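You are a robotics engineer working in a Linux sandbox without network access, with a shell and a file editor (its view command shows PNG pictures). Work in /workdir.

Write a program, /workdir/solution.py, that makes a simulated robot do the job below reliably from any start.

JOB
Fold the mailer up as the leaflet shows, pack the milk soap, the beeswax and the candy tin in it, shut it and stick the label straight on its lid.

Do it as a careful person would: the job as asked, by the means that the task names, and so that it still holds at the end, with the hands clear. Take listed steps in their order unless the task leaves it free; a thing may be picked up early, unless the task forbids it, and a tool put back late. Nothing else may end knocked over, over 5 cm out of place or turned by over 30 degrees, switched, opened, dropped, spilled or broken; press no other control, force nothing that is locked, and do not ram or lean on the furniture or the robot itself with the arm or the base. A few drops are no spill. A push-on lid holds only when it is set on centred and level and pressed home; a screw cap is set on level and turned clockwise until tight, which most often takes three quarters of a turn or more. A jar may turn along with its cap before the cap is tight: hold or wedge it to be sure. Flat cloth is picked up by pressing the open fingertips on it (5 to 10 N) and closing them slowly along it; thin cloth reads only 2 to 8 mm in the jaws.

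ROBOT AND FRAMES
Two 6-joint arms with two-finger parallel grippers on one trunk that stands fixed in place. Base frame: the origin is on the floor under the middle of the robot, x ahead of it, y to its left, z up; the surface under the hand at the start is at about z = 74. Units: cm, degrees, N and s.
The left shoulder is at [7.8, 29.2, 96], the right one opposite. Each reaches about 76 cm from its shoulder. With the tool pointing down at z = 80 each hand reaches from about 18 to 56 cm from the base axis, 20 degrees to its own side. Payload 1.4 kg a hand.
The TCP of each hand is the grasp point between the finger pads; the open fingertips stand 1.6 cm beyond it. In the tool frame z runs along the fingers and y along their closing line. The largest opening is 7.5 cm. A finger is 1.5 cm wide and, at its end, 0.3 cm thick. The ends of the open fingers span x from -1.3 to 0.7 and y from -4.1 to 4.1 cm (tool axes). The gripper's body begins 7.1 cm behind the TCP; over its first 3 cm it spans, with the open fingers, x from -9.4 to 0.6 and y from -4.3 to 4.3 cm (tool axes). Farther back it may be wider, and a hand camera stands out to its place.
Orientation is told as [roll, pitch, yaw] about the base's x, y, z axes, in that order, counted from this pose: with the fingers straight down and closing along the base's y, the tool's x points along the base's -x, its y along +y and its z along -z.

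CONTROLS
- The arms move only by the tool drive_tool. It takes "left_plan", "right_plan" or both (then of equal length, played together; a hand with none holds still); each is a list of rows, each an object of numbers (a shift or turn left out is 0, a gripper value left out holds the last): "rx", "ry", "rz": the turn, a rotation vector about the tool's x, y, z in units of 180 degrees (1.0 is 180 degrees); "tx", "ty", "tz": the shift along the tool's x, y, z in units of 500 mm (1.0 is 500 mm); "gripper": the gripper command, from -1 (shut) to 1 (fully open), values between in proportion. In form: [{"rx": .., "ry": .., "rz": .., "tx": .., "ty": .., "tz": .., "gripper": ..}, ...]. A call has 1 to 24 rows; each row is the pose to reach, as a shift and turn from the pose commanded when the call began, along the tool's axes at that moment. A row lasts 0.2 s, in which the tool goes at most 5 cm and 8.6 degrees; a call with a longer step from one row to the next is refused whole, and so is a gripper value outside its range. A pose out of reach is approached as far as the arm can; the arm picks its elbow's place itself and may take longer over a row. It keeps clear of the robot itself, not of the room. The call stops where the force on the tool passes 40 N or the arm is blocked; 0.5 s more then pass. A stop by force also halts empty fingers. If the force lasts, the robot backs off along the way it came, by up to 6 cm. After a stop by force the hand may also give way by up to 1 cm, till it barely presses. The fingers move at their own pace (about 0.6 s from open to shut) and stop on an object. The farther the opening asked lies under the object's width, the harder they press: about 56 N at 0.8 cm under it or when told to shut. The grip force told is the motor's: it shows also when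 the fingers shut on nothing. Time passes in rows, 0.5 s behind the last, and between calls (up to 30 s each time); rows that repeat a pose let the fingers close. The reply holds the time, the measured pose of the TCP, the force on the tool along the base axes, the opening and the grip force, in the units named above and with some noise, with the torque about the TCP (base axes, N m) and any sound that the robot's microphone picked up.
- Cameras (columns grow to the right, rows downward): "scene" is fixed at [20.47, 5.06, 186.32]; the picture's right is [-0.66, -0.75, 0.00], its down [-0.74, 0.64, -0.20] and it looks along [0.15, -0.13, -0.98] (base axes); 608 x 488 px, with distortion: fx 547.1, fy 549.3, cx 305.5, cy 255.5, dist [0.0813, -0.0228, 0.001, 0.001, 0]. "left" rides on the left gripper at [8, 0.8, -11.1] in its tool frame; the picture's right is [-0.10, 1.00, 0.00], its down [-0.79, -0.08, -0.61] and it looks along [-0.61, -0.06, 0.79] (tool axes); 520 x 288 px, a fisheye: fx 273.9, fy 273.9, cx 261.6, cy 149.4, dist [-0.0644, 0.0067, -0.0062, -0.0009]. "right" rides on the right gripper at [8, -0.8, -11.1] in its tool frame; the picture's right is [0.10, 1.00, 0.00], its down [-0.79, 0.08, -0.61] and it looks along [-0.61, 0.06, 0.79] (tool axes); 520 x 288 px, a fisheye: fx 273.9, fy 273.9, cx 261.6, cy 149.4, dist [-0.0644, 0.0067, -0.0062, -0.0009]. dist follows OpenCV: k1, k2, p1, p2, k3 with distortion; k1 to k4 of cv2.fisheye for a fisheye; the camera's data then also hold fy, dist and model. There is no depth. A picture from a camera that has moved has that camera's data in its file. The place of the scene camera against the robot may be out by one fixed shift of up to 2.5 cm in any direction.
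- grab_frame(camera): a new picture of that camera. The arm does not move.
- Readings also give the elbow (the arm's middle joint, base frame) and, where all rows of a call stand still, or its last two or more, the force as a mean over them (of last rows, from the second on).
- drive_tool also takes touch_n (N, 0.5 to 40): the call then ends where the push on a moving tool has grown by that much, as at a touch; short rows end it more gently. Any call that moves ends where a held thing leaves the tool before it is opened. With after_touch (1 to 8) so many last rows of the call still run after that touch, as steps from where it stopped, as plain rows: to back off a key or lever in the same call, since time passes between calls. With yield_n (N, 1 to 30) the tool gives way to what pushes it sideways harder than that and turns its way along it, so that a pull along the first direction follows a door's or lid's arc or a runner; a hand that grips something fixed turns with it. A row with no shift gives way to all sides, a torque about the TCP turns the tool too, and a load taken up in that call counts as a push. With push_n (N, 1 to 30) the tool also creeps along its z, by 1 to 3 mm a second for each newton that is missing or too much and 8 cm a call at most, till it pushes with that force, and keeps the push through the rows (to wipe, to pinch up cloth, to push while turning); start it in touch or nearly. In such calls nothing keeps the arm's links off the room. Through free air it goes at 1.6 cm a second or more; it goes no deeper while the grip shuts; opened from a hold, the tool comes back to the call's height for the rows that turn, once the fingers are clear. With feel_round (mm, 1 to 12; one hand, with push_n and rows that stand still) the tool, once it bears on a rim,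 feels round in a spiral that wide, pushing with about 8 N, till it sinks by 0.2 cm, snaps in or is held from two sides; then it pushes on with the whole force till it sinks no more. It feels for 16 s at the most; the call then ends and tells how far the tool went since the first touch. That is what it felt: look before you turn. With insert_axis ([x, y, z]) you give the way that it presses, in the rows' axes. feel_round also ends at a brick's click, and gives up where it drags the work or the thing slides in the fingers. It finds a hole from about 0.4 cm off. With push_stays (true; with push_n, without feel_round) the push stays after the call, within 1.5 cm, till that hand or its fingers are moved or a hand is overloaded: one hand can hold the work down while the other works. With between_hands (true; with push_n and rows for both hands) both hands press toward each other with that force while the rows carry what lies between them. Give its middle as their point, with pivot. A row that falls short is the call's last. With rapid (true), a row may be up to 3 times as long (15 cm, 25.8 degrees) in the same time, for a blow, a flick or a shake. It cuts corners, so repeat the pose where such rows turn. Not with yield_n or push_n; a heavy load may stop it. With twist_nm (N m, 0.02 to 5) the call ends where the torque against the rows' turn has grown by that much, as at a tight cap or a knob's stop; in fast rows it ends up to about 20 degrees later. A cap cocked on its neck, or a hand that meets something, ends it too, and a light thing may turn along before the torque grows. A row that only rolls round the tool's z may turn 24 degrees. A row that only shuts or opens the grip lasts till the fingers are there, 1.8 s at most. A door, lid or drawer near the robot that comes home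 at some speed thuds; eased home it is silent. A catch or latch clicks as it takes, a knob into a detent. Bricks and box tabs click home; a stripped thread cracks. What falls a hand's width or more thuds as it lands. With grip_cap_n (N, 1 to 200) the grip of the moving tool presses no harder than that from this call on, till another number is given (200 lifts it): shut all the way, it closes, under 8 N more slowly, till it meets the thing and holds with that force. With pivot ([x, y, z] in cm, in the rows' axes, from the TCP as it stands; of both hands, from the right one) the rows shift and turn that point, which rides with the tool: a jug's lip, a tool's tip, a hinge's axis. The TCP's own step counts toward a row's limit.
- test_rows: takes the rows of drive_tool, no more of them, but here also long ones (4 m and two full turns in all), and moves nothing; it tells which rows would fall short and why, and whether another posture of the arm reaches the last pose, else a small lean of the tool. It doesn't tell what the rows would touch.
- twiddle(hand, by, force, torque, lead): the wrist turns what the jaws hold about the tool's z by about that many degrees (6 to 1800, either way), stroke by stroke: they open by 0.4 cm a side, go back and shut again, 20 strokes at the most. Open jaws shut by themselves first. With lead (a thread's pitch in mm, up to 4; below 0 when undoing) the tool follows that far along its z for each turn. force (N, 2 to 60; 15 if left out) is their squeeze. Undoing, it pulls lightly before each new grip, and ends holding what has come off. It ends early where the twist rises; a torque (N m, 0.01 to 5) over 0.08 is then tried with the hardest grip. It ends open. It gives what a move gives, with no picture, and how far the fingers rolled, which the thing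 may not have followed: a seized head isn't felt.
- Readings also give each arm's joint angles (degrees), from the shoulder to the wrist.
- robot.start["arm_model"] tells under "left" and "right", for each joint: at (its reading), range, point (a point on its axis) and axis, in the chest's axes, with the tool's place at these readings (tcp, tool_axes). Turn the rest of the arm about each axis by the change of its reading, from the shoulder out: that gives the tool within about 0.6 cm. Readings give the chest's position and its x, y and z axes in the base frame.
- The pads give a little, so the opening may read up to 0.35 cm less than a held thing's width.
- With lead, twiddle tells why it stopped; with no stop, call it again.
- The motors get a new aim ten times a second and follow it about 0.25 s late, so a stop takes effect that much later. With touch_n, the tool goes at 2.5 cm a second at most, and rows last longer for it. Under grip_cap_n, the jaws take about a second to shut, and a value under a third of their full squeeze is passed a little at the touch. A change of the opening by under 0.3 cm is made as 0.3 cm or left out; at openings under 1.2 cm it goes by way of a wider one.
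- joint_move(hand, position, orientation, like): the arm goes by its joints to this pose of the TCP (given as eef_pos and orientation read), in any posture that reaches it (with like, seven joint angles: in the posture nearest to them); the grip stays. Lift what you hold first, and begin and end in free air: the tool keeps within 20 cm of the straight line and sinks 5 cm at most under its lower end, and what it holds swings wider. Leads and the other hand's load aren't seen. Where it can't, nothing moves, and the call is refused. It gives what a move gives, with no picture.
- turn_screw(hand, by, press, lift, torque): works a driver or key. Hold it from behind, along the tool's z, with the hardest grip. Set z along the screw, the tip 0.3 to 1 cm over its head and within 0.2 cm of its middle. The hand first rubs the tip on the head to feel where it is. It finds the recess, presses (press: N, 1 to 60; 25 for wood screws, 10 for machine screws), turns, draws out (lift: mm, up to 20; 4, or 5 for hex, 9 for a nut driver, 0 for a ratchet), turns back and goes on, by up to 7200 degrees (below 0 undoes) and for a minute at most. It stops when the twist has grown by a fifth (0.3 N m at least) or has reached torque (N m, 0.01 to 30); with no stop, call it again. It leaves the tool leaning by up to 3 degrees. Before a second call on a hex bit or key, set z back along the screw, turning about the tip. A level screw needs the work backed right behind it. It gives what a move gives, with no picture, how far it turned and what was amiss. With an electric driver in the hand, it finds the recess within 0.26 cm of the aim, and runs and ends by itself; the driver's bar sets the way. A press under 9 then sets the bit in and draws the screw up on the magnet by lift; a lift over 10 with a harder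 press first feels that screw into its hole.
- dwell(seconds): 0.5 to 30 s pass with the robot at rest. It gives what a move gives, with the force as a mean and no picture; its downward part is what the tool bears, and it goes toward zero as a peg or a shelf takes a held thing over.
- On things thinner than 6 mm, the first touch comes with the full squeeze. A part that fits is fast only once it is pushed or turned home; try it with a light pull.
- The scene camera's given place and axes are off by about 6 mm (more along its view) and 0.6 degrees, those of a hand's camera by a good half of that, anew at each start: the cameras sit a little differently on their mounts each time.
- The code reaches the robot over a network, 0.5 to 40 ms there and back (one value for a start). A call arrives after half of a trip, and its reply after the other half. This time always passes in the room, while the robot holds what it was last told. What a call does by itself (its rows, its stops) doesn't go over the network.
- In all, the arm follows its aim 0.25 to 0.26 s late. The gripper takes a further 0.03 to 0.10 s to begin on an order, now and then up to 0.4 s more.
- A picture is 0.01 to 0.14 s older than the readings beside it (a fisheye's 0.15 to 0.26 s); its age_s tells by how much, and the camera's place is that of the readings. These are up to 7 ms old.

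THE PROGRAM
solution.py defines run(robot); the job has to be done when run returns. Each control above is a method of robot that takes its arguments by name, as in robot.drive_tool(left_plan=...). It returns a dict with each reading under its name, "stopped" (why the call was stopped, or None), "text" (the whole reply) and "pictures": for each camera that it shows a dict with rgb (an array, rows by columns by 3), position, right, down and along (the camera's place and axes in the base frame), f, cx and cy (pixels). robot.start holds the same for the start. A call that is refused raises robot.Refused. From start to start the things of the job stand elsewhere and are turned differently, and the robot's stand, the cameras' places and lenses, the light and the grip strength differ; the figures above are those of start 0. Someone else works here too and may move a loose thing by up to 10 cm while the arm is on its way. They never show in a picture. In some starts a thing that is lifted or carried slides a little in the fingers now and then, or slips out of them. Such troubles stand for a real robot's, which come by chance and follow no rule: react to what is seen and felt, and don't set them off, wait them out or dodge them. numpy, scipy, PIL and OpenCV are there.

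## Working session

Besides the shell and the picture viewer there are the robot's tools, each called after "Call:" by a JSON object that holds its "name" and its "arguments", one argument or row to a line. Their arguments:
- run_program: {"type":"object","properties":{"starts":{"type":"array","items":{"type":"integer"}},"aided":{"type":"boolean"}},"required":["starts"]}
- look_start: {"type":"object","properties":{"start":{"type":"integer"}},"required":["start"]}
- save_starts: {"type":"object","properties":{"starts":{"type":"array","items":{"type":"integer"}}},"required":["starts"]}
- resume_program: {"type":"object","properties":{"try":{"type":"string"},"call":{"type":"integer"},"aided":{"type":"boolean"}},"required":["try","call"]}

Start 0 reads:
time: 0.0
left_eef_pos: [27.88, 18.23, 100.46]
left_orientation: [-0.1, 0.3, 0.1]
left_contact_force: [0.6, 0.7, -0.6]
left_torque: [0.01, 0.0, 0.0]
left_grip_width: 7.49
left_gripper_force: 0.2
left_joint angles: [24.0, 3.8, 0.0, 95.1, 81.3, 89.7, 24.0]
left_elbow: [9.4, 28.5, 122.3]
right_eef_pos: [26.69, -5.31, 95.67]
right_orientation: [0.5, 0.1, 0.2]
right_contact_force: [-0.7, 0.1, 0.0]
right_torque: [0.0, -0.01, 0.01]
right_grip_width: 7.49
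right_gripper_force: 0.0
right_joint angles: [44.4, 17.4, 0.0, 89.8, 72.5, 89.5, 44.2]
right_elbow: [13.09, -23.11, 121.22]
chest position: [-0.02, -0.0, 96.0]
chest axes: [[1.0, 0.0, 0.0], [0.0, 1.0, 0.0], [0.0, 0.0, 1.0]]
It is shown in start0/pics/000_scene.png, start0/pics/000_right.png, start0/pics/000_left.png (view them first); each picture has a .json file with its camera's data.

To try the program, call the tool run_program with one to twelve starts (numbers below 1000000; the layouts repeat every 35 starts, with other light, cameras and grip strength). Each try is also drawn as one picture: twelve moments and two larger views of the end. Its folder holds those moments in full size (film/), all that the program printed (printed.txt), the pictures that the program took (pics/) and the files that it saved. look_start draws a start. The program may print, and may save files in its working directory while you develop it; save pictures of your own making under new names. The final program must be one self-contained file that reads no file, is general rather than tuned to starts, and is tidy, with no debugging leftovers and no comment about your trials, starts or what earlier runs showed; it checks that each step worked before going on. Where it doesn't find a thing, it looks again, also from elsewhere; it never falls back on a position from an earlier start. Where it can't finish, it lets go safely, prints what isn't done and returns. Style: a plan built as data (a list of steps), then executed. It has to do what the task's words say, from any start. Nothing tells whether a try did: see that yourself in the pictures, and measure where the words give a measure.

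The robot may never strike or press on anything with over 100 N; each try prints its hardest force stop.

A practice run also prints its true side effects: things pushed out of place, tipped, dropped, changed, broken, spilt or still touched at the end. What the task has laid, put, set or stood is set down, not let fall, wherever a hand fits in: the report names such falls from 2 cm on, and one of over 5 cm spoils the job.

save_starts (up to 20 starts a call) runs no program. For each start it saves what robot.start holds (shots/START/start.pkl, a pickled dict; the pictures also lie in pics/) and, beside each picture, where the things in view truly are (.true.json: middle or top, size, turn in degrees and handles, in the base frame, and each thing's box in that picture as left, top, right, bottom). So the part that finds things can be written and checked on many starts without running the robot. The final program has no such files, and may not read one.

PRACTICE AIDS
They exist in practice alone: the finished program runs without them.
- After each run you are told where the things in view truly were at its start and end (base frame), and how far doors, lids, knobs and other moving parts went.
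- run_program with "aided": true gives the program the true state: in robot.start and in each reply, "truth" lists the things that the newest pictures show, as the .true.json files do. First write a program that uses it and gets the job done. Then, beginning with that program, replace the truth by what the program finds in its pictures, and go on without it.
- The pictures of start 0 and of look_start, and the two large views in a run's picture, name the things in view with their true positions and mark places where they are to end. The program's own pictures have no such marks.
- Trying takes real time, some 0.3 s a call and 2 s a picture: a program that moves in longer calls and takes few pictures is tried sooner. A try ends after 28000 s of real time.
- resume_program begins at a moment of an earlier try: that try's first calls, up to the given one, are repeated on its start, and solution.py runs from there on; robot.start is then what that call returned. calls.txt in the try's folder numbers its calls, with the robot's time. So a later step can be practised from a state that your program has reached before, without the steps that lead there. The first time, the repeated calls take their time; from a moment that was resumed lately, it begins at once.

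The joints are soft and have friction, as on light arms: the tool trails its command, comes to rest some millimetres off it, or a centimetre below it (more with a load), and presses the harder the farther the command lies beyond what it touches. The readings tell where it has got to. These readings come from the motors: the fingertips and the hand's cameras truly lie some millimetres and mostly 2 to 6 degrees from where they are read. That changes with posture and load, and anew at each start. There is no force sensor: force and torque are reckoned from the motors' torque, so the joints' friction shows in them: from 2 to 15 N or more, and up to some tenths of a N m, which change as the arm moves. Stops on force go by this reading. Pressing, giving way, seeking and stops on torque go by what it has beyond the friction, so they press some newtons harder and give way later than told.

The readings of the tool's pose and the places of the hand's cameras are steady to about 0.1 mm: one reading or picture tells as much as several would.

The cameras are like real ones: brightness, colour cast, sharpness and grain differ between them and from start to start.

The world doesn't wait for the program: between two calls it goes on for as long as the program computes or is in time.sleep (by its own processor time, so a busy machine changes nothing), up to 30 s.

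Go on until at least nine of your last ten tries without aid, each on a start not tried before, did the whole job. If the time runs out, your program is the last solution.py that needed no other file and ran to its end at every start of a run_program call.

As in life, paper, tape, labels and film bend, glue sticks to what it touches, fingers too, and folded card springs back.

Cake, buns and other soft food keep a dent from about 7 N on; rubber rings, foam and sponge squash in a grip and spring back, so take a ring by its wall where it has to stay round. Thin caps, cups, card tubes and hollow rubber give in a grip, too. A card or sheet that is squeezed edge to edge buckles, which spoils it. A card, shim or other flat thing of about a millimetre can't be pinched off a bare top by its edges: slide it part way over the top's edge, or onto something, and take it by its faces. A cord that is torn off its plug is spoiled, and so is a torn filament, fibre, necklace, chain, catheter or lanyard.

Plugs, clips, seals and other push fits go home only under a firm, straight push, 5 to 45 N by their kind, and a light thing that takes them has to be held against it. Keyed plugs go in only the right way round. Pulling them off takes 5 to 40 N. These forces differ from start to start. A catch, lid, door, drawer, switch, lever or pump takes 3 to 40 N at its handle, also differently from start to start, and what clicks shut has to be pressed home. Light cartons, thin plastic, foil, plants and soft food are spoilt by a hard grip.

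```bash
cd /workdir; ls -laR . | head -50; cat start0/pics/*.json; nproc; free -g; python3 -c "import numpy, scipy, cv2, PIL; print(numpy.__version__, scipy.__version__, cv2.__version__, PIL.__version__)"; python3 --version
```

```text
.:
total 16
drwxr-xr-x  4 agent agent 4096 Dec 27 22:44 .
drwxr-xr-x 22 root  root  4096 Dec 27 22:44 ..
drwxr-xr-x  2 agent agent 4096 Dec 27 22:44 pics
drwxr-xr-x  3 agent agent 4096 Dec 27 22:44 start0

./pics:
total 8
drwxr-xr-x 2 agent agent 4096 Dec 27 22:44 .
drwxr-xr-x 4 agent agent 4096 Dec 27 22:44 ..

./start0:
total 12
drwxr-xr-x 3 agent agent 4096 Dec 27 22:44 .
drwxr-xr-x 4 agent agent 4096 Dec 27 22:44 ..
drwxr-xr-x 2 agent agent 4096 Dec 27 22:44 pics

./start0/pics:
total 948
drwxr-xr-x 2 agent agent   4096 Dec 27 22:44 .
drwxr-xr-x 3 agent agent   4096 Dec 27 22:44 ..
-rw-r--r-- 1 agent agent    275 Jan  1  1970 000_left.json
-rw-r--r-- 1 agent agent 257706 Jan  1  1970 000_left.png
-rw-r--r-- 1 agent agent    270 Jan  1  1970 000_right.json
-rw-r--r-- 1 agent agent 241021 Jan  1  1970 000_right.png
-rw-r--r-- 1 agent agent    272 Jan  1  1970 000_scene.json
-rw-r--r-- 1 agent agent 448372 Jan  1  1970 000_scene.png
{"position": [19.83, 18.96, 111.54], "right": [0.0961, 0.9953, -0.0034], "down": [0.7913, -0.0743, 0.6068], "along": [0.6037, -0.061, -0.7949], "f": 273.9, "cx": 261.6, "cy": 149.4, "fy": 273.9, "dist": [-0.0644, 0.0067, -0.0062, -0.0009], "model": "fisheye", "age_s": 0.252}{"position": [18.7, -6.2, 106.72], "right": [-0.1012, 0.9949, 0.0092], "down": [0.7891, 0.0747, 0.6098], "along": [0.606, 0.069, -0.7925], "f": 273.9, "cx": 261.6, "cy": 149.4, "fy": 273.9, "dist": [-0.0644, 0.0067, -0.0062, -0.0009], "model": "fisheye", "age_s": 0.162}{"position": [20.47, 5.06, 186.32], "right": [-0.6565, -0.7543, 0.0], "down":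 [-0.7383, 0.6426, -0.2048], "along": [0.1545, -0.1344, -0.9788], "f": 547.1, "cx": 305.5, "cy": 255.5, "fy": 549.3, "dist": [0.0813, -0.0228, 0.001, 0.001, 0], "model": "radial", "age_s": 0.067}2
               total        used        free      shared  buff/cache   available
Mem:               3           0           3           0           0           3
Swap:              0           0           0
2.3.5 1.16.1 4.12.0 12.3.0
Python 3.13.15
```

View /workdir/start0/pics/000_scene.png

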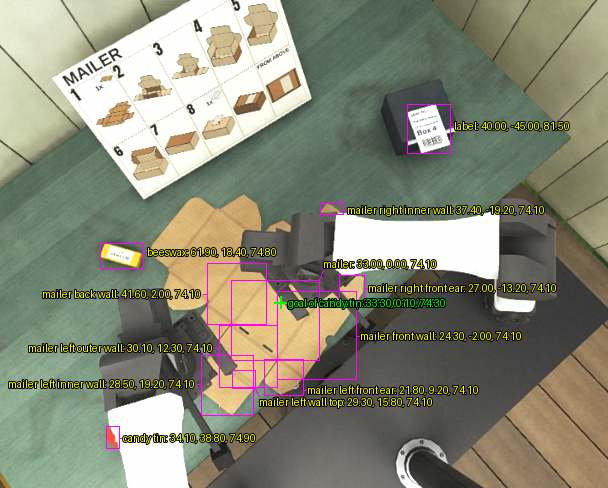

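View /workdir/start0/pics/000_right.png

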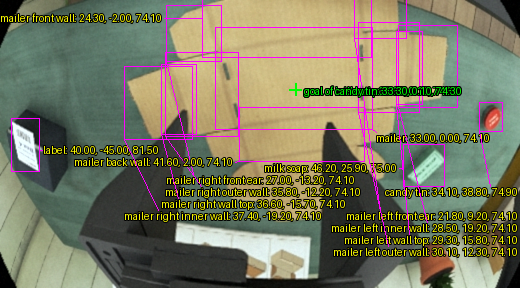

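View /workdir/start0/pics/000_left.png

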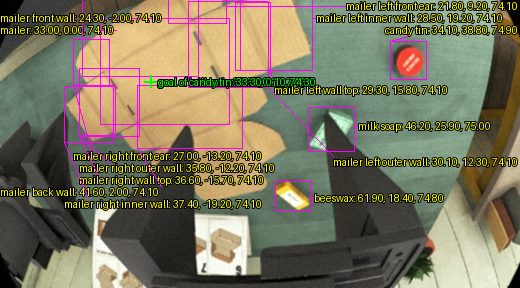

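Call:
{"name": "save_starts", "arguments": {
  "starts": [0,1,2,3,4,5,6,7,8,9,10,11,12,13,14,15,16,17,18,19]
}}

```text
shots/0: start.pkl, pics/000_scene.true.json, pics/000_right.true.json, pics/000_left.true.json
shots/1: start.pkl, pics/000_scene.true.json, pics/000_right.true.json, pics/000_left.true.json
shots/2: start.pkl, pics/000_scene.true.json, pics/000_right.true.json, pics/000_left.true.json
shots/3: start.pkl, pics/000_scene.true.json, pics/000_right.true.json, pics/000_left.true.json
shots/4: start.pkl, pics/000_scene.true.json, pics/000_right.true.json, pics/000_left.true.json
shots/5: start.pkl, pics/000_scene.true.json, pics/000_right.true.json, pics/000_left.true.json
shots/6: start.pkl, pics/000_scene.true.json, pics/000_right.true.json, pics/000_left.true.json
shots/7: start.pkl, pics/000_scene.true.json, pics/000_right.true.json, pics/000_left.true.json
shots/8: start.pkl, pics/000_scene.true.json, pics/000_right.true.json, pics/000_left.true.json
shots/9: start.pkl, pics/000_scene.true.json, pics/000_right.true.json, pics/000_left.true.json
shots/10: start.pkl, pics/000_scene.true.json, pics/000_right.true.json, pics/000_left.true.json
shots/11: start.pkl, pics/000_scene.true.json, pics/000_right.true.json, pics/000_left.true.json
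shots/12: start.pkl, pics/000_scene.true.json, pics/000_right.true.json, pics/000_left.true.json
shots/13: start.pkl, pics/000_scene.true.json, pics/000_right.true.json, pics/000_left.true.json
shots/14: start.pkl, pics/000_scene.true.json, pics/000_right.true.json, pics/000_left.true.json
shots/15: start.pkl, pics/000_scene.true.json, pics/000_right.true.json, pics/000_left.true.json
shots/16: start.pkl, pics/000_scene.true.json, pics/000_right.true.json, pics/000_left.true.json
shots/17: start.pkl, pics/000_scene.true.json, pics/000_right.true.json, pics/000_left.true.json
shots/18: start.pkl, pics/000_scene.true.json, pics/000_right.true.json, pics/000_left.true.json
shots/19: start.pkl, pics/000_scene.true.json, pics/000_right.true.json, pics/000_left.true.json
```

Call:
{"name": "save_starts", "arguments": {
  "starts": [20,21,22,23,24,25,26,27,28,29,30,31,32,33,34]
}}

```text
shots/20: start.pkl, pics/000_scene.true.json, pics/000_right.true.json, pics/000_left.true.json
shots/21: start.pkl, pics/000_scene.true.json, pics/000_right.true.json, pics/000_left.true.json
shots/22: start.pkl, pics/000_scene.true.json, pics/000_right.true.json, pics/000_left.true.json
shots/23: start.pkl, pics/000_scene.true.json, pics/000_right.true.json, pics/000_left.true.json
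shots/24: start.pkl, pics/000_scene.true.json, pics/000_right.true.json, pics/000_left.true.json
shots/25: start.pkl, pics/000_scene.true.json, pics/000_right.true.json, pics/000_left.true.json
shots/26: start.pkl, pics/000_scene.true.json, pics/000_right.true.json, pics/000_left.true.json
shots/27: start.pkl, pics/000_scene.true.json, pics/000_right.true.json, pics/000_left.true.json
shots/28: start.pkl, pics/000_scene.true.json, pics/000_right.true.json, pics/000_left.true.json
shots/29: start.pkl, pics/000_scene.true.json, pics/000_right.true.json, pics/000_left.true.json
shots/30: start.pkl, pics/000_scene.true.json, pics/000_right.true.json, pics/000_left.true.json
shots/31: start.pkl, pics/000_scene.true.json, pics/000_right.true.json, pics/000_left.true.json
shots/32: start.pkl, pics/000_scene.true.json, pics/000_right.true.json, pics/000_left.true.json
shots/33: start.pkl, pics/000_scene.true.json, pics/000_right.true.json, pics/000_left.true.json
shots/34: start.pkl, pics/000_scene.true.json, pics/000_right.true.json, pics/000_left.true.json
```

```bash
cd /workdir; ls -R shots/0; cat shots/0/pics/000_scene.true.json; echo; python3 -c "
import pickle
s=pickle.load(open('shots/0/start.pkl','rb'))
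for k,v in s.items():
    if k=='pictures':
        for c,p in v.items(): print(c,{a:(b if a!='rgb' else b.shape) for a,b in p.items()})
    else: print(k,v)
"
```

```text
shots/0:
pics
start.pkl

shots/0/pics:
000_left.json
000_left.png
000_left.true.json
000_right.json
000_right.png
000_right.true.json
000_scene.json
000_scene.png
000_scene.true.json
{"time_s": 0.0, "things": [{"name": "mailer", "centre": [33.0, 0.0, 74.1], "size": [18.6, 11.3, 0.3], "yaw": -77.0, "tilt": 0, "foot_top_z": [74.0, 74.3], "box": [231, 280, 319, 360]}, {"name": "milk soap", "centre": [46.2, 25.9, 75.0], "size": [7.2, 4.6, 2.0], "yaw": 151.0, "tilt": 0, "foot_top_z": [74.0, 76.0]}, {"name": "mailer inside", "top": [33.3, 0.1, 74.3], "size": [14.2, 8.6], "yaw": -77.0}, {"name": "beeswax", "centre": [61.9, 18.4, 74.8], "size": [7.8, 3.0, 1.7], "yaw": 33.0, "tilt": 0, "foot_top_z": [74.0, 75.7], "box": [100, 243, 143, 268]}, {"name": "candy tin", "centre": [34.1, 38.8, 74.9], "size": [4.9, 4.9, 1.8], "yaw": -42.0, "tilt": 0, "foot_top_z": [74.0, 75.8], "box": [106, 426, 119, 448]}, {"name": "label", "centre": [40.0, -45.0, 81.5], "size": [6.0, 9.0, 0.0], "yaw": -114.0, "tilt": 0, "foot_top_z": [81.4, 81.6], "box": [407, 104, 450, 153]}, {"name": "mailer front wall", "centre": [24.3, -2.0, 74.1], "moves": "turns", "axis": [-0.23, 0.97, 0.0], "pivot": [27.5, -1.3, 74.1], "now": 0.0, "shut_open": [90.0, 0.0], "box": [277, 291, 356, 379]}, {"name": "mailer right front ear", "centre": [27.0, -13.2, 74.1], "handles": [[27.8, -15.0, 74.1]], "moves": "turns", "axis": [-0.97, -0.23, 0.0], "pivot": [26.2, -10.8, 74.1], "now": -0.0, "shut_open": [90.0, 0.0], "box": [339, 275, 364, 304]}, {"name": "mailer right outer wall", "centre": [35.8, -12.2, 74.1], "moves": "turns", "axis": [-0.97, -0.23, 0.0], "pivot":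 [35.1, -9.1, 74.1], "now": -0.0, "shut_open": [90.0, 0.0]}, {"name": "mailer right wall top", "centre": [36.6, -15.7, 74.1], "moves": "turns", "axis": [-0.97, -0.23, 0.0], "pivot": [36.5, -15.4, 74.1], "now": 0.0, "shut_open": [90.0, 0.0]}, {"name": "mailer left front ear", "centre": [21.8, 9.2, 74.1], "handles": [[21.8, 11.2, 74.1]], "moves": "turns", "axis": [0.97, 0.23, 0.0], "pivot": [22.2, 6.7, 74.1], "now": -0.0, "shut_open": [90.0, 0.0], "box": [264, 359, 303, 395]}, {"name": "mailer left inner wall", "centre": [28.5, 19.2, 74.1], "handles": [[27.9, 21.6, 74.1]], "moves": "turns", "axis": [0.97, 0.23, 0.0], "pivot": [29.2, 16.1, 74.1], "now": 0.0, "shut_open": [90.0, 0.0], "box": [201, 355, 253, 415]}, {"name": "mailer left wall top", "centre": [29.3, 15.8, 74.1], "moves": "turns", "axis": [0.97, 0.23, 0.0], "pivot": [29.4, 15.4, 74.1], "now": 0.0, "shut_open": [90.0, 0.0], "box": [232, 370, 255, 388]}, {"name": "mailer left outer wall", "centre": [30.1, 12.3, 74.1], "moves": "turns", "axis": [0.97, 0.23, 0.0], "pivot": [30.8, 9.1, 74.1], "now": -0.0, "shut_open": [90.0, 0.0], "box": [219, 325, 277, 387]}, {"name": "mailer back wall", "centre": [41.6, 2.0, 74.1], "moves": "turns", "axis": [0.23, -0.97, 0.0], "pivot": [38.5, 1.3, 74.1], "now": -0.0, "shut_open": [90.0, 0.0], "box": [207, 263, 266, 324]}, {"name": "mailer right inner wall", "centre": [37.4, -19.2, 74.1], "handles": [[38.0, -21.5, 74.1]], "moves": "turns", "axis": [-0.97, -0.23, 0.0], "pivot": [36.7, -16.1, 74.1], "now": 0.0, "shut_open": [90.0, 0.0], "box": [320, 203, 343, 214]}]}
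stopped None
text time: 0.0
left_eef_pos: [27.88, 18.23, 100.46]
left_orientation: [-0.1, 0.3, 0.1]
left_contact_force: [0.6, 0.7, -0.6]
left_torque: [0.01, 0.0, 0.0]
left_grip_width: 7.49
left_gripper_force: 0.2
left_joint angles: [24.0, 3.8, 0.0, 95.1, 81.3, 89.7, 24.0]
left_elbow: [9.4, 28.5, 122.3]
right_eef_pos: [26.69, -5.31, 95.67]
right_orientation: [0.5, 0.1, 0.2]
right_contact_force: [-0.7, 0.1, 0.0]
right_torque: [0.0, -0.01, 0.01]
right_grip_width: 7.49
right_gripper_force: 0.0
right_joint angles: [44.4, 17.4, 0.0, 89.8, 72.5, 89.5, 44.2]
right_elbow: [13.09, -23.11, 121.22]
chest position: [-0.02, -0.0, 96.0]
chest axes: [[1.0, 0.0, 0.0], [0.0, 1.0, 0.0], [0.0, 0.0, 1.0]]
time 0.0
left_eef_pos [27.88, 18.23, 100.46]
left_orientation [-0.1, 0.3, 0.1]
left_contact_force [0.6, 0.7, -0.6]
left_torque [0.01, 0.0, 0.0]
left_grip_width 7.49
left_gripper_force 0.2
left_joint angles [24.0, 3.8, 0.0, 95.1, 81.3, 89.7, 24.0]
left_elbow [9.4, 28.5, 122.3]
right_eef_pos [26.69, -5.31, 95.67]
right_orientation [0.5, 0.1, 0.2]
right_contact_force [-0.7, 0.1, 0.0]
right_torque [0.0, -0.01, 0.01]
right_grip_width 7.49
right_gripper_force 0.0
right_joint angles [44.4, 17.4, 0.0, 89.8, 72.5, 89.5, 44.2]
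right_elbow [13.09, -23.11, 121.22]
chest position [-0.02, -0.0, 96.0]
chest axes [[1.0, 0.0, 0.0], [0.0, 1.0, 0.0], [0.0, 0.0, 1.0]]
scene {'position': array([ 20.47,   5.06, 186.32]), 'right': array([-0.6565, -0.7543,  0.    ]), 'down': array([-0.7383,  0.6426, -0.2048]), 'along': array([ 0.1545, -0.1344, -0.9788]), 'f': 547.1, 'cx': 305.5, 'cy': 255.5, 'fy': 549.3, 'dist': array([ 0.0813, -0.0228,  0.001 ,  0.001 ,  0.    ]), 'model': 'radial', 'age_s': 0.067, 'rgb': (488, 608, 3)}
right {'position': array([ 18.7 ,  -6.2 , 106.72]), 'right': array([-0.1012,  0.9949,  0.0092]), 'down': array([0.7891, 0.0747, 0.6098]), 'along': array([ 0.606 ,  0.069 , -0.7925]), 'f': 273.9, 'cx': 261.6, 'cy': 149.4, 'fy': 273.9, 'dist': array([-0.0644,  0.0067, -0.0062, -0.0009]), 'model': 'fisheye', 'age_s': 0.162, 'rgb': (288, 520, 3)}
left {'position': array([ 19.83,  18.96, 111.54]), 'right': array([ 0.0961,  0.9953, -0.0034]), 'down': array([ 0.7913, -0.0743,  0.6068]), 'along': array([ 0.6037, -0.061 , -0.7949]), 'f': 273.9, 'cx': 261.6, 'cy': 149.4, 'fy': 273.9, 'dist': array([-0.0644,  0.0067, -0.0062, -0.0009]), 'model': 'fisheye', 'age_s': 0.252, 'rgb': (288, 520, 3)}
arm_model {'left': {'at': [23.97, 3.78, 0.0, 95.12, 81.32, 89.74, 24.03], 'range': [[-148.0, 173.0], [-88.0, 118.0], [0.0, 0.0], [2.0, 175.0], [-88.0, 88.0], [2.0, 178.0], [-118.0, 118.0]], 'point': [[6.0, 30.0, -4.09], [7.83, 29.19, 0.0], [7.83, 29.19, 0.0], [9.42, 28.48, 26.34], [32.38, 18.27, 28.48], [35.97, 16.68, 21.07], [32.34, 18.27, 17.55]], 'axis': [[0.0, 0.0, -1.0], [0.4062, 0.9138, 0.0], [0.0, 0.0, 0.0], [0.4062, 0.9138, 0.0], [0.4062, 0.9138, 0.0], [0.9138, -0.4062, -0.0038], [0.0053, 0.0026, 1.0]], 'slides': [False, False, False, False, False, False, False], 'tcp': [27.87, 18.23, 4.47], 'tool_axes':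 [[-1.0, -0.0011, 0.0053], [-0.0011, 1.0, -0.0026], [-0.0053, -0.0026, -1.0]]}, 'right': {'at': [44.36, 17.43, 0.0, 89.77, 72.52, 89.53, 44.16], 'range': [[-148.0, 173.0], [-88.0, 118.0], [0.0, 0.0], [2.0, 175.0], [-88.0, 88.0], [2.0, 178.0], [-118.0, 118.0]], 'point': [[6.0, -30.0, -4.09], [7.43, -28.6, 0.0], [7.43, -28.6, 0.0], [13.08, -23.07, 25.19], [31.09, -5.47, 23.67], [33.94, -2.68, 16.29], [31.11, -5.41, 12.75]], 'axis': [[0.0, 0.0, 1.0], [-0.6991, 0.715, 0.0], [0.0, 0.0, 0.0], [-0.6991, 0.715, 0.0], [-0.6991, 0.715, 0.0], [-0.715, -0.6991, -0.0049], [-0.0022, 0.0093, -1.0]], 'slides': [False, False, False, False, False, False, False], 'tcp': [26.68, -5.3, -0.34], 'tool_axes': [[-1.0, -0.0034, 0.0022], [-0.0034, 1.0, 0.0093], [-0.0022, 0.0093, -1.0]]}}
```

```bash
cd /workdir; mkdir -p dev; cat > dev/summ.py <<'E'
import json,pickle,glob
import numpy as np
for s in range(35):
    T={}
    for c in ['scene','left','right']:
        for t in json.load(open(f'shots/{s}/pics/000_{c}.true.json'))['things']: T[t['name']]=t
    st=pickle.load(open(f'shots/{s}/start.pkl','rb'))
    print('---',s, 'cam',st['pictures']['scene']['position'],st['pictures']['scene']['along'],st['pictures']['scene']['rgb'].shape, st['pictures']['scene']['f'], st['left_eef_pos'],st['right_eef_pos'], st['chest position'])
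    for n,t in T.items():
        if 'moves' not in t: print('    ',n,t.get('centre',t.get('top')),t['size'],t['yaw'],t.get('tilt'))
E
python3 dev/summ.py
```

```text
--- 0 cam [ 20.47   5.06 186.32] [ 0.1545 -0.1344 -0.9788] (488, 608, 3) 547.1 [27.88, 18.23, 100.46] [26.69, -5.31, 95.67] [-0.02, -0.0, 96.0]
     mailer [33.0, 0.0, 74.1] [18.6, 11.3, 0.3] -77.0 0
     milk soap [46.2, 25.9, 75.0] [7.2, 4.6, 2.0] 151.0 0
     mailer inside [33.3, 0.1, 74.3] [14.2, 8.6] -77.0 None
     beeswax [61.9, 18.4, 74.8] [7.8, 3.0, 1.7] 33.0 0
     candy tin [34.1, 38.8, 74.9] [4.9, 4.9, 1.8] -42.0 0
     label [40.0, -45.0, 81.5] [6.0, 9.0, 0.0] -114.0 0
--- 1 cam [  2.58  34.58 213.77] [ 0.2216 -0.2534 -0.9416] (488, 608, 3) 587.3 [29.41, 56.05, 95.84] [26.28, -7.17, 99.03] [-0.01, -0.0, 95.98]
     mailer [25.2, -2.1, 74.1] [18.6, 11.3, 0.3] -76.0 0
     milk soap [49.1, 21.9, 75.0] [7.2, 4.6, 2.0] 170.0 0
     mailer inside [25.6, -2.0, 74.3] [14.2, 8.6] -76.0 None
     beeswax [30.3, 29.2, 74.8] [7.8, 3.0, 1.7] -46.0 0
     candy tin [56.0, 32.4, 74.9] [4.9, 4.9, 1.8] 59.0 0
     label [39.0, -42.4, 81.5] [6.0, 9.0, 0.0] -92.0 0
--- 2 cam [ 10.63  -1.8  211.52] [ 0.2642  0.0749 -0.9615] (488, 608, 3) 669.6 [27.55, 28.33, 101.86] [27.19, -0.26, 95.6] [0.01, 0.0, 95.99]
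     mailer [38.2, 9.4, 74.1] [18.6, 11.3, 0.3] -90.0 0
     milk soap [57.4, 47.5, 75.0] [7.2, 4.6, 2.0] 2.0 0
     mailer inside [38.6, 9.4, 74.3] [14.2, 8.6] -90.0 None
     beeswax [51.8, 34.0, 74.8] [7.8, 3.0, 1.7] -124.0 0
     candy tin [60.3, 29.4, 74.9] [4.9, 4.9, 1.8] -157.0 0
     label [59.2, -28.2, 81.5] [6.0, 9.0, 0.0] -94.0 0
--- 3 cam [ 31.99   6.9  183.9 ] [ 0.161  -0.0363 -0.9863] (488, 608, 3) 508.2 [22.18, 50.65, 99.11] [27.16, -3.16, 99.08] [-0.01, 0.0, 95.98]
     mailer [45.0, 4.7, 74.1] [18.6, 11.3, 0.3] -117.0 0
     milk soap [45.6, 31.6, 75.0] [7.2, 4.6, 2.0] -56.0 0
     mailer inside [45.3, 4.5, 74.3] [14.2, 8.6] -117.0 None
     beeswax [64.5, 24.3, 74.8] [7.8, 3.0, 1.7] -35.0 0
     candy tin [49.3, 42.9, 74.9] [4.9, 4.9, 1.8] 132.0 0
     label [43.3, -34.2, 81.5] [6.0, 9.0, 0.0] -103.0 0
--- 4 cam [ 16.43  24.7  177.2 ] [ 0.3039 -0.2116 -0.9289] (488, 608, 3) 534.6 [25.28, 47.4, 97.48] [31.2, -11.53, 95.63] [-0.0, 0.0, 96.02]
     mailer [38.6, -10.7, 74.1] [18.6, 11.3, 0.3] 32.0 0
     milk soap [49.5, 21.3, 75.0] [7.2, 4.6, 2.0] 9.0 0
     mailer inside [38.4, -10.4, 74.3] [14.2, 8.6] 32.0 None
     beeswax [26.1, 28.9, 74.8] [7.8, 3.0, 1.7] 72.0 0
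     candy tin [55.2, 39.4, 74.9] [4.9, 4.9, 1.8] 23.0 0
     label [42.1, -41.4, 81.5] [6.0, 9.0, 0.0] -87.0 0
--- 5 cam [  9.37  -5.15 173.82] [ 0.2922  0.1801 -0.9393] (488, 608, 3) 447.2 [33.46, 38.29, 95.52] [27.25, -2.69, 95.62] [-0.01, 0.02, 96.0]
     mailer [32.5, 0.7, 74.1] [18.6, 11.3, 0.3] -108.0 0
     milk soap [27.0, 38.2, 75.0] [7.2, 4.6, 2.0] -126.0 0
     mailer inside [32.9, 0.6, 74.3] [14.2, 8.6] -108.0 None
     beeswax [37.3, 32.4, 74.8] [7.8, 3.0, 1.7] 40.0 0
     candy tin [37.9, 48.3, 74.9] [4.9, 4.9, 1.8] 132.0 0
     label [47.2, -26.6, 81.5] [6.0, 9.0, 0.0] -87.0 0
--- 6 cam [ 17.97  -1.71 176.42] [ 0.2359  0.0036 -0.9718] (488, 608, 3) 555.6 [30.63, 25.04, 97.66] [27.21, 0.23, 95.63] [-0.01, -0.0, 96.0]
     mailer [36.1, 11.7, 74.1] [18.6, 11.3, 0.3] -103.0 0
     milk soap [30.9, 32.0, 75.0] [7.2, 4.6, 2.0] 23.0 0
     mailer inside [36.5, 11.6, 74.3] [14.2, 8.6] -103.0 None
     beeswax [35.1, 44.0, 74.8] [7.8, 3.0, 1.7] -140.0 0
     candy tin [55.5, 27.9, 74.9] [4.9, 4.9, 1.8] 148.0 0
     label [44.5, -33.4, 81.5] [6.0, 9.0, 0.0] -91.0 0
--- 7 cam [ 11.76  14.32 179.91] [ 0.228  -0.1203 -0.9662] (488, 608, 3) 377.0 [26.03, 46.93, 101.51] [32.06, -9.53, 95.58] [0.0, -0.02, 96.01]
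     mailer [32.6, -16.4, 74.1] [18.6, 11.3, 0.3] -74.0 0
     milk soap [27.4, 38.8, 75.0] [7.2, 4.6, 2.0] 65.0 0
     mailer inside [33.0, -16.3, 74.3] [14.2, 8.6] -74.0 None
     beeswax [44.6, 17.9, 74.8] [7.8, 3.0, 1.7] -10.0 0
     candy tin [48.9, 36.4, 74.9] [4.9, 4.9, 1.8] -165.0 0
     label [57.2, -38.5, 81.5] [6.0, 9.0, 0.0] -92.0 0
--- 8 cam [ 24.18   8.3  183.62] [ 0.2186  0.0079 -0.9758] (488, 608, 3) 430.1 [26.44, 58.32, 95.63] [26.99, -4.79, 95.63] [-0.01, -0.0, 95.99]
     mailer [43.0, 5.4, 74.1] [18.6, 11.3, 0.3] -101.0 0
     milk soap [57.7, 34.1, 75.0] [7.2, 4.6, 2.0] -169.0 0
     mailer inside [43.3, 5.3, 74.3] [14.2, 8.6] -101.0 None
     beeswax [46.0, 35.5, 74.8] [7.8, 3.0, 1.7] 97.0 0
     candy tin [34.0, 31.3, 74.9] [4.9, 4.9, 1.8] 32.0 0
     label [55.6, -36.0, 81.5] [6.0, 9.0, 0.0] -79.0 0
--- 9 cam [  3.44  21.93 211.2 ] [ 0.2509 -0.1739 -0.9523] (488, 608, 3) 544.6 [35.02, 18.09, 95.62] [32.23, -8.62, 95.71] [0.0, 0.0, 96.01]
     mailer [40.0, -8.6, 74.1] [18.6, 11.3, 0.3] 52.0 0
     milk soap [27.4, 26.8, 75.0] [7.2, 4.6, 2.0] 85.0 0
     mailer inside [39.7, -8.4, 74.3] [14.2, 8.6] 52.0 None
     beeswax [40.3, 38.2, 74.8] [7.8, 3.0, 1.7] -150.0 0
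     candy tin [51.0, 29.6, 74.9] [4.9, 4.9, 1.8] -146.0 0
     label [54.8, -41.5, 81.5] [6.0, 9.0, 0.0] -125.0 0
--- 10 cam [ 13.54   0.76 172.96] [ 0.2841  0.0166 -0.9586] (488, 608, 3) 629.7 [31.2, 24.0, 99.13] [27.17, -3.41, 95.6] [0.0, 0.01, 95.99]
     mailer [38.7, 4.4, 74.1] [18.6, 11.3, 0.3] -65.0 0
     milk soap [36.3, 37.4, 75.0] [7.2, 4.6, 2.0] -18.0 0
     mailer inside [39.0, 4.6, 74.3] [14.2, 8.6] -65.0 None
     beeswax [40.3, 27.4, 74.8] [7.8, 3.0, 1.7] 90.0 0
     candy tin [47.6, 30.8, 74.9] [4.9, 4.9, 1.8] -179.0 0
     label [45.7, -25.5, 81.5] [6.0, 9.0, 0.0] -96.0 0
--- 11 cam [  1.96   1.14 175.74] [ 0.4108 -0.0473 -0.9105] (488, 608, 3) 561.1 [37.05, 32.77, 95.56] [29.29, -41.3, 95.28] [0.02, -0.01, 96.01]
     mailer [38.1, -0.4, 74.1] [18.6, 11.3, 0.3] -25.0 0
     milk soap [50.8, 43.5, 75.0] [7.2, 4.6, 2.0] 15.0 0
     mailer inside [38.2, 0.0, 74.3] [14.2, 8.6] -25.0 None
     beeswax [40.6, 36.6, 74.8] [7.8, 3.0, 1.7] -156.0 0
     candy tin [65.2, 24.5, 74.9] [4.9, 4.9, 1.8] 124.0 0
     label [32.4, -33.7, 81.5] [6.0, 9.0, 0.0] -91.0 0
     label feeder [36.2, -33.8, 77.7] [12.0, 11.8, 7.5] -91.0 0
--- 12 cam [ 29.72  22.75 181.57] [ 0.2788 -0.1244 -0.9523] (488, 608, 3) 512.0 [19.54, 52.35, 102.84] [27.08, -3.31, 95.58] [0.0, -0.0, 96.0]
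     mailer [43.8, 7.3, 74.1] [18.6, 11.3, 0.3] -125.0 0
     milk soap [65.2, 49.3, 75.0] [7.2, 4.6, 2.0] -92.0 0
     mailer inside [44.2, 7.1, 74.3] [14.2, 8.6] -125.0 None
     beeswax [47.6, 55.0, 74.8] [7.8, 3.0, 1.7] 54.0 0
     candy tin [61.9, 37.4, 74.9] [4.9, 4.9, 1.8] 71.0 0
     label [68.8, -27.5, 81.5] [6.0, 9.0, 0.0] -91.0 0
--- 13 cam [ 22.27  -2.73 179.46] [ 0.1615  0.1995 -0.9665] (488, 608, 3) 459.7 [34.19, 28.77, 99.71] [27.09, -4.09, 95.62] [-0.01, -0.0, 96.0]
     mailer [38.4, 9.7, 74.1] [18.6, 11.3, 0.3] -96.0 0
     milk soap [28.9, 46.0, 75.0] [7.2, 4.6, 2.0] 119.0 0
     mailer inside [38.8, 9.7, 74.3] [14.2, 8.6] -96.0 None
     beeswax [68.8, 28.5, 74.8] [7.8, 3.0, 1.7] -135.0 0
     candy tin [53.8, 29.7, 74.9] [4.9, 4.9, 1.8] 146.0 0
     label [49.1, -20.2, 81.5] [6.0, 9.0, 0.0] -103.0 0
--- 14 cam [ 17.28   7.1  184.7 ] [ 0.1748 -0.0805 -0.9813] (488, 608, 3) 421.1 [23.89, 48.84, 100.6] [35.19, -48.47, 95.45] [0.01, 0.01, 96.0]
     mailer [38.8, -8.2, 74.1] [18.6, 11.3, 0.3] -32.0 0
     milk soap [41.4, 47.0, 75.0] [7.2, 4.6, 2.0] 109.0 0
     mailer inside [39.1, -7.9, 74.3] [14.2, 8.6] -32.0 None
     beeswax [46.0, 34.6, 74.8] [7.8, 3.0, 1.7] -68.0 0
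     candy tin [49.5, 24.2, 74.9] [4.9, 4.9, 1.8] -55.0 0
     label [34.5, -43.0, 81.5] [6.0, 9.0, 0.0] -72.0 0
     label feeder [38.1, -41.8, 77.7] [12.0, 11.8, 7.5] -72.0 0
--- 15 cam [ 17.69   6.64 181.24] [ 0.1415  0.0222 -0.9897] (488, 608, 3) 441.2 [30.55, 25.1, 98.01] [26.78, -5.53, 95.62] [0.0, -0.0, 95.99]
     mailer [27.0, -1.0, 74.1] [18.6, 11.3, 0.3] -103.0 0
     milk soap [36.4, 34.8, 75.0] [7.2, 4.6, 2.0] -71.0 0
     mailer inside [27.4, -1.1, 74.3] [14.2, 8.6] -103.0 None
     beeswax [47.6, 21.1, 74.8] [7.8, 3.0, 1.7] 63.0 0
     candy tin [42.6, 49.2, 74.9] [4.9, 4.9, 1.8] 32.0 0
     label [30.4, -32.9, 81.5] [6.0, 9.0, 0.0] -90.0 0
--- 16 cam [ 18.27  47.68 212.89] [ 0.2038 -0.2219 -0.9535] (488, 608, 3) 517.0 [30.81, 24.8, 95.53] [27.21, -0.5, 95.61] [-0.01, 0.0, 96.01]
     mailer [46.3, 20.8, 74.1] [18.6, 11.3, 0.3] -107.0 0
     milk soap [41.2, 54.8, 75.0] [7.2, 4.6, 2.0] -18.0 0
     mailer inside [46.7, 20.7, 74.3] [14.2, 8.6] -107.0 None
     beeswax [75.7, 36.4, 74.8] [7.8, 3.0, 1.7] -87.0 0
     candy tin [76.7, 22.5, 74.9] [4.9, 4.9, 1.8] 5.0 0
     label [63.0, -22.8, 81.5] [6.0, 9.0, 0.0] -111.0 0
--- 17 cam [ 14.41   5.79 184.69] [ 0.1849 -0.0801 -0.9795] (488, 608, 3) 545.4 [31.65, 37.42, 100.88] [27.22, 0.26, 95.62] [-0.01, -0.01, 96.0]
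     mailer [29.5, 7.2, 74.1] [18.6, 11.3, 0.3] -86.0 0
     milk soap [41.2, 41.0, 75.0] [7.2, 4.6, 2.0] 152.0 0
     mailer inside [29.9, 7.3, 74.3] [14.2, 8.6] -86.0 None
     beeswax [48.2, 49.4, 74.8] [7.8, 3.0, 1.7] 173.0 0
     candy tin [46.1, 32.8, 74.9] [4.9, 4.9, 1.8] 176.0 0
     label [37.2, -37.1, 81.5] [6.0, 9.0, 0.0] -59.0 0
--- 18 cam [ 18.84 -24.28 182.31] [ 0.0877  0.2448 -0.9656] (488, 608, 3) 519.6 [32.29, 22.88, 102.0] [29.53, -41.06, 95.24] [0.0, -0.01, 95.99]
     mailer [41.7, -0.3, 74.1] [18.6, 11.3, 0.3] 32.0 0
     milk soap [40.3, 37.6, 75.0] [7.2, 4.6, 2.0] 151.0 0
     mailer inside [41.4, 0.0, 74.3] [14.2, 8.6] 32.0 None
     beeswax [52.4, 23.0, 74.8] [7.8, 3.0, 1.7] 89.0 0
     candy tin [26.5, 44.3, 74.9] [4.9, 4.9, 1.8] 143.0 0
     label [34.4, -35.5, 81.5] [6.0, 9.0, 0.0] -123.0 0
     label feeder [37.6, -37.6, 77.7] [12.0, 11.8, 7.5] -123.0 0
--- 19 cam [ 26.73  29.49 183.01] [ 0.1324 -0.2118 -0.9683] (488, 608, 3) 368.9 [28.99, 26.83, 101.57] [29.56, -40.73, 95.4] [-0.01, 0.01, 96.0]
     mailer [50.3, -0.8, 74.1] [18.6, 11.3, 0.3] 143.0 0
     milk soap [51.3, 30.5, 75.0] [7.2, 4.6, 2.0] -16.0 0
     mailer inside [50.1, -1.1, 74.3] [14.2, 8.6] 143.0 None
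     beeswax [38.2, 44.3, 74.8] [7.8, 3.0, 1.7] -171.0 0
     candy tin [50.2, 53.1, 74.9] [4.9, 4.9, 1.8] -43.0 0
     label [47.3, -37.5, 81.5] [6.0, 9.0, 0.0] -78.0 0
     label feeder [51.0, -36.7, 77.7] [12.0, 11.8, 7.5] -78.0 0
--- 20 cam [ 23.32  -3.69 177.72] [ 0.18    0.1217 -0.9761] (488, 608, 3) 527.3 [28.85, 26.65, 102.67] [26.61, -6.0, 95.57] [-0.01, -0.02, 96.0]
     mailer [40.3, 5.4, 74.1] [18.6, 11.3, 0.3] -100.0 0
     milk soap [44.1, 38.7, 75.0] [7.2, 4.6, 2.0] 91.0 0
     mailer inside [40.7, 5.3, 74.3] [14.2, 8.6] -100.0 None
     beeswax [64.3, 43.6, 74.8] [7.8, 3.0, 1.7] 45.0 0
     candy tin [58.1, 24.3, 74.9] [4.9, 4.9, 1.8] 137.0 0
     label [48.9, -23.0, 81.5] [6.0, 9.0, 0.0] -52.0 0
--- 21 cam [ 29.61  21.34 179.25] [ 0.1712 -0.196  -0.9656] (488, 608, 3) 411.8 [24.28, 49.03, 95.46] [26.78, -5.39, 95.56] [-0.01, 0.0, 96.01]
     mailer [46.6, -3.6, 74.1] [18.6, 11.3, 0.3] -83.0 0
     milk soap [47.6, 33.5, 75.0] [7.2, 4.6, 2.0] 83.0 0
     mailer inside [47.0, -3.5, 74.3] [14.2, 8.6] -83.0 None
     beeswax [49.8, 25.0, 74.8] [7.8, 3.0, 1.7] -156.0 0
     candy tin [61.2, 26.2, 74.9] [4.9, 4.9, 1.8] -28.0 0
     label [61.7, -30.4, 81.5] [6.0, 9.0, 0.0] -122.0 0
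--- 22 cam [ 27.75  39.48 178.65] [ 0.1779 -0.2537 -0.9508] (488, 608, 3) 357.4 [30.48, 25.01, 95.53] [32.5, -7.68, 95.58] [-0.01, 0.02, 96.01]
     mailer [53.2, 2.4, 74.1] [18.6, 11.3, 0.3] 100.0 0
     milk soap [38.0, 46.3, 75.0] [7.2, 4.6, 2.0] 165.0 0
     mailer inside [52.8, 2.3, 74.3] [14.2, 8.6] 100.0 None
     beeswax [37.7, 26.9, 74.8] [7.8, 3.0, 1.7] 101.0 0
     candy tin [56.1, 42.0, 74.9] [4.9, 4.9, 1.8] 90.0 0
     label [38.4, -33.0, 81.5] [6.0, 9.0, 0.0] -66.0 0
     label feeder [41.9, -31.4, 77.7] [12.0, 11.8, 7.5] -66.0 0
--- 23 cam [ 19.51  35.82 179.73] [ 0.2706 -0.3183 -0.9085] (488, 608, 3) 465.2 [25.48, 58.97, 95.68] [27.28, -1.76, 95.66] [0.01, 0.01, 96.0]
     mailer [35.1, 4.5, 74.1] [18.6, 11.3, 0.3] -109.0 0
     milk soap [36.8, 42.2, 75.0] [7.2, 4.6, 2.0] -21.0 0
     mailer inside [35.5, 4.3, 74.3] [14.2, 8.6] -109.0 None
     beeswax [54.5, 45.0, 74.8] [7.8, 3.0, 1.7] 123.0 0
     candy tin [57.5, 23.5, 74.9] [4.9, 4.9, 1.8] -157.0 0
     label [56.3, -34.6, 81.5] [6.0, 9.0, 0.0] -60.0 0
--- 24 cam [  4.12 -17.85 210.05] [ 0.3421  0.0477 -0.9385] (488, 608, 3) 669.6 [31.81, 9.86, 95.65] [28.99, -16.5, 98.94] [-0.01, 0.01, 95.99]
     mailer [42.2, -6.4, 74.1] [18.6, 11.3, 0.3] -120.0 0
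     milk soap [41.9, 23.9, 75.0] [7.2, 4.6, 2.0] -129.0 0
     mailer inside [42.6, -6.6, 74.3] [14.2, 8.6] -120.0 None
     beeswax [64.5, 6.3, 74.8] [7.8, 3.0, 1.7] -111.0 0
     candy tin [57.8, 31.2, 74.9] [4.9, 4.9, 1.8] -178.0 0
     label [67.6, -49.9, 81.5] [6.0, 9.0, 0.0] -63.0 0
--- 25 cam [ 13.44  12.37 182.11] [ 0.2627 -0.2033 -0.9432] (488, 608, 3) 511.7 [23.38, 49.41, 100.81] [26.89, -4.6, 95.58] [0.0, 0.0, 95.98]
     mailer [28.1, 2.4, 74.1] [18.6, 11.3, 0.3] -104.0 0
     milk soap [57.2, 26.2, 75.0] [7.2, 4.6, 2.0] -44.0 0
     mailer inside [28.5, 2.3, 74.3] [14.2, 8.6] -104.0 None
     beeswax [46.1, 21.4, 74.8] [7.8, 3.0, 1.7] -34.0 0
     candy tin [30.2, 34.5, 74.9] [4.9, 4.9, 1.8] 52.0 0
     label [47.6, -45.4, 81.5] [6.0, 9.0, 0.0] -64.0 0
--- 26 cam [ 25.63  29.   179.66] [ 0.3193 -0.2439 -0.9157] (488, 608, 3) 634.7 [23.39, 49.4, 101.53] [26.62, -7.34, 101.79] [0.0, -0.0, 96.01]
     mailer [44.8, 2.5, 74.1] [18.6, 11.3, 0.3] -100.0 0
     milk soap [60.1, 26.2, 75.0] [7.2, 4.6, 2.0] -104.0 0
     mailer inside [45.2, 2.4, 74.3] [14.2, 8.6] -100.0 None
     beeswax [64.6, 44.0, 74.8] [7.8, 3.0, 1.7] -61.0 0
     candy tin [74.5, 20.2, 74.9] [4.9, 4.9, 1.8] -51.0 0
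     label [51.4, -34.4, 81.5] [6.0, 9.0, 0.0] -83.0 0
--- 27 cam [ 18.92  -6.4  178.33] [ 0.2516  0.0804 -0.9645] (488, 608, 3) 483.1 [31.86, 23.54, 97.75] [30.11, -39.53, 95.31] [-0.01, -0.0, 95.99]
     mailer [36.0, 7.4, 74.1] [18.6, 11.3, 0.3] -62.0 0
     milk soap [39.5, 27.3, 75.0] [7.2, 4.6, 2.0] 176.0 0
     mailer inside [36.4, 7.6, 74.3] [14.2, 8.6] -62.0 None
     beeswax [64.3, 35.1, 74.8] [7.8, 3.0, 1.7] 8.0 0
     candy tin [40.9, 44.1, 74.9] [4.9, 4.9, 1.8] 145.0 0
     label [43.6, -36.4, 81.5] [6.0, 9.0, 0.0] -56.0 0
     label feeder [46.8, -34.3, 77.7] [12.0, 11.8, 7.5] -56.0 0
--- 28 cam [ 17.17  -1.74 182.26] [ 0.2524  0.1005 -0.9624] (488, 608, 3) 461.6 [29.23, 56.04, 95.65] [28.36, -43.17, 95.52] [-0.0, -0.0, 96.0]
     mailer [38.9, -1.3, 74.1] [18.6, 11.3, 0.3] -99.0 0
     milk soap [42.3, 24.6, 75.0] [7.2, 4.6, 2.0] -20.0 0
     mailer inside [39.3, -1.3, 74.3] [14.2, 8.6] -99.0 None
     beeswax [56.7, 21.8, 74.8] [7.8, 3.0, 1.7] -180.0 0
     candy tin [59.3, 37.0, 74.9] [4.9, 4.9, 1.8] -98.0 0
     label [55.8, -31.3, 81.5] [6.0, 9.0, 0.0] -74.0 0
     label feeder [59.4, -30.2, 77.7] [12.0, 11.8, 7.5] -74.0 0
--- 29 cam [ 26.63  18.05 180.05] [ 0.2432 -0.2679 -0.9323] (488, 608, 3) 443.9 [28.18, 43.76, 95.36] [28.34, -17.18, 100.51] [0.01, 0.01, 95.99]
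     mailer [41.2, -16.3, 74.1] [18.6, 11.3, 0.3] -102.0 0
     milk soap [45.4, 18.4, 75.0] [7.2, 4.6, 2.0] -10.0 0
     mailer inside [41.5, -16.3, 74.3] [14.2, 8.6] -102.0 None
     beeswax [63.7, 27.2, 74.8] [7.8, 3.0, 1.7] -67.0 0
     candy tin [33.7, 4.1, 74.9] [4.9, 4.9, 1.8] -5.0 0
     label [65.3, -43.2, 81.5] [6.0, 9.0, 0.0] -109.0 0
--- 30 cam [ 12.47 -21.91 214.99] [ 0.2927  0.1089 -0.95  ] (488, 608, 3) 669.6 [30.21, 14.35, 99.01] [25.66, -46.52, 100.26] [-0.02, -0.01, 95.99]
     mailer [47.2, -13.2, 74.1] [18.6, 11.3, 0.3] -58.0 0
     milk soap [38.9, 33.7, 75.0] [7.2, 4.6, 2.0] -74.0 0
     mailer inside [47.5, -13.0, 74.3] [14.2, 8.6] -58.0 None
     beeswax [60.7, 25.8, 74.8] [7.8, 3.0, 1.7] 170.0 0
     candy tin [39.2, 16.7, 74.9] [4.9, 4.9, 1.8] 3.0 0
     label [66.6, -45.6, 81.5] [6.0, 9.0, 0.0] -88.0 0
--- 31 cam [ 26.68  29.02 181.71] [ 0.2405 -0.405  -0.8821] (488, 608, 3) 515.0 [32.9, 52.1, 95.69] [28.81, -16.51, 99.6] [-0.02, 0.01, 95.99]
     mailer [44.3, -6.5, 74.1] [18.6, 11.3, 0.3] -72.0 0
     milk soap [59.2, 17.5, 75.0] [7.2, 4.6, 2.0] -5.0 0
     mailer inside [44.7, -6.4, 74.3] [14.2, 8.6] -72.0 None
     beeswax [56.4, 28.8, 74.8] [7.8, 3.0, 1.7] 32.0 0
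     candy tin [67.9, 19.4, 74.9] [4.9, 4.9, 1.8] -112.0 0
     label [55.6, -50.6, 81.5] [6.0, 9.0, 0.0] -66.0 0
--- 32 cam [ -1.82  99.3  214.31] [ 0.3358 -0.5753 -0.7458] (488, 608, 3) 669.6 [33.59, 20.83, 95.55] [32.62, -7.74, 95.65] [0.01, -0.01, 96.02]
     mailer [43.9, 5.0, 74.1] [18.6, 11.3, 0.3] -112.0 0
     milk soap [54.3, 36.5, 75.0] [7.2, 4.6, 2.0] -141.0 0
     mailer inside [44.3, 4.9, 74.3] [14.2, 8.6] -112.0 None
     beeswax [66.1, 26.0, 74.8] [7.8, 3.0, 1.7] -40.0 0
     candy tin [38.6, 27.5, 74.9] [4.9, 4.9, 1.8] 54.0 0
     label [45.3, -37.6, 81.5] [6.0, 9.0, 0.0] -84.0 0
--- 33 cam [ 15.89   7.64 185.41] [ 0.1553 -0.0055 -0.9879] (488, 608, 3) 531.2 [32.04, 31.22, 97.99] [27.13, 3.0, 95.59] [-0.01, -0.01, 95.99]
     mailer [27.4, 7.1, 74.1] [18.6, 11.3, 0.3] -86.0 0
     milk soap [53.8, 32.0, 75.0] [7.2, 4.6, 2.0] -179.0 0
     mailer inside [27.8, 7.2, 74.3] [14.2, 8.6] -86.0 None
     beeswax [47.2, 56.8, 74.8] [7.8, 3.0, 1.7] 162.0 0
     candy tin [25.2, 41.3, 74.9] [4.9, 4.9, 1.8] 108.0 0
     label [46.3, -30.2, 81.5] [6.0, 9.0, 0.0] -103.0 0
--- 34 cam [ 29.56  12.44 179.34] [ 0.125  0.047 -0.991] (488, 608, 3) 434.4 [22.2, 60.78, 95.68] [27.16, -0.85, 97.78] [0.0, 0.02, 96.01]
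     mailer [37.4, 9.6, 74.1] [18.6, 11.3, 0.3] -93.0 0
     milk soap [51.8, 32.6, 75.0] [7.2, 4.6, 2.0] 175.0 0
     mailer inside [37.8, 9.6, 74.3] [14.2, 8.6] -93.0 None
     beeswax [42.2, 41.9, 74.8] [7.8, 3.0, 1.7] 39.0 0
     candy tin [30.6, 37.2, 74.9] [4.9, 4.9, 1.8] 81.0 0
     label [58.9, -19.0, 81.5] [6.0, 9.0, 0.0] -105.0 0
```

```bash
cd /workdir; python3 -c "
import cv2,numpy as np
for k in range(3):
    ims=[cv2.imread(f'shots/{s}/pics/000_scene.png') for s in range(k*12,min(35,k*12+12))]
    ims=[cv2.resize(i,(608,488)) for i in ims]
    while len(ims)<12: ims.append(ims[0]*0)
    for j,i in enumerate(ims): cv2.putText(i,str(k*12+j),(5,480),0,1,(0,0,255),2)
    cv2.imwrite(f'dev/m{k}.jpg',np.vstack([np.hstack(ims[r*4:r*4+4]) for r in range(3)]))
i=cv2.imread('shots/0/pics/000_scene.png')
cv2.imwrite('dev/leaf.png',cv2.resize(i[0:210,40:330],None,fx=5,fy=5,interpolation=cv2.INTER_CUBIC))
"
```

```text
(no output)
```

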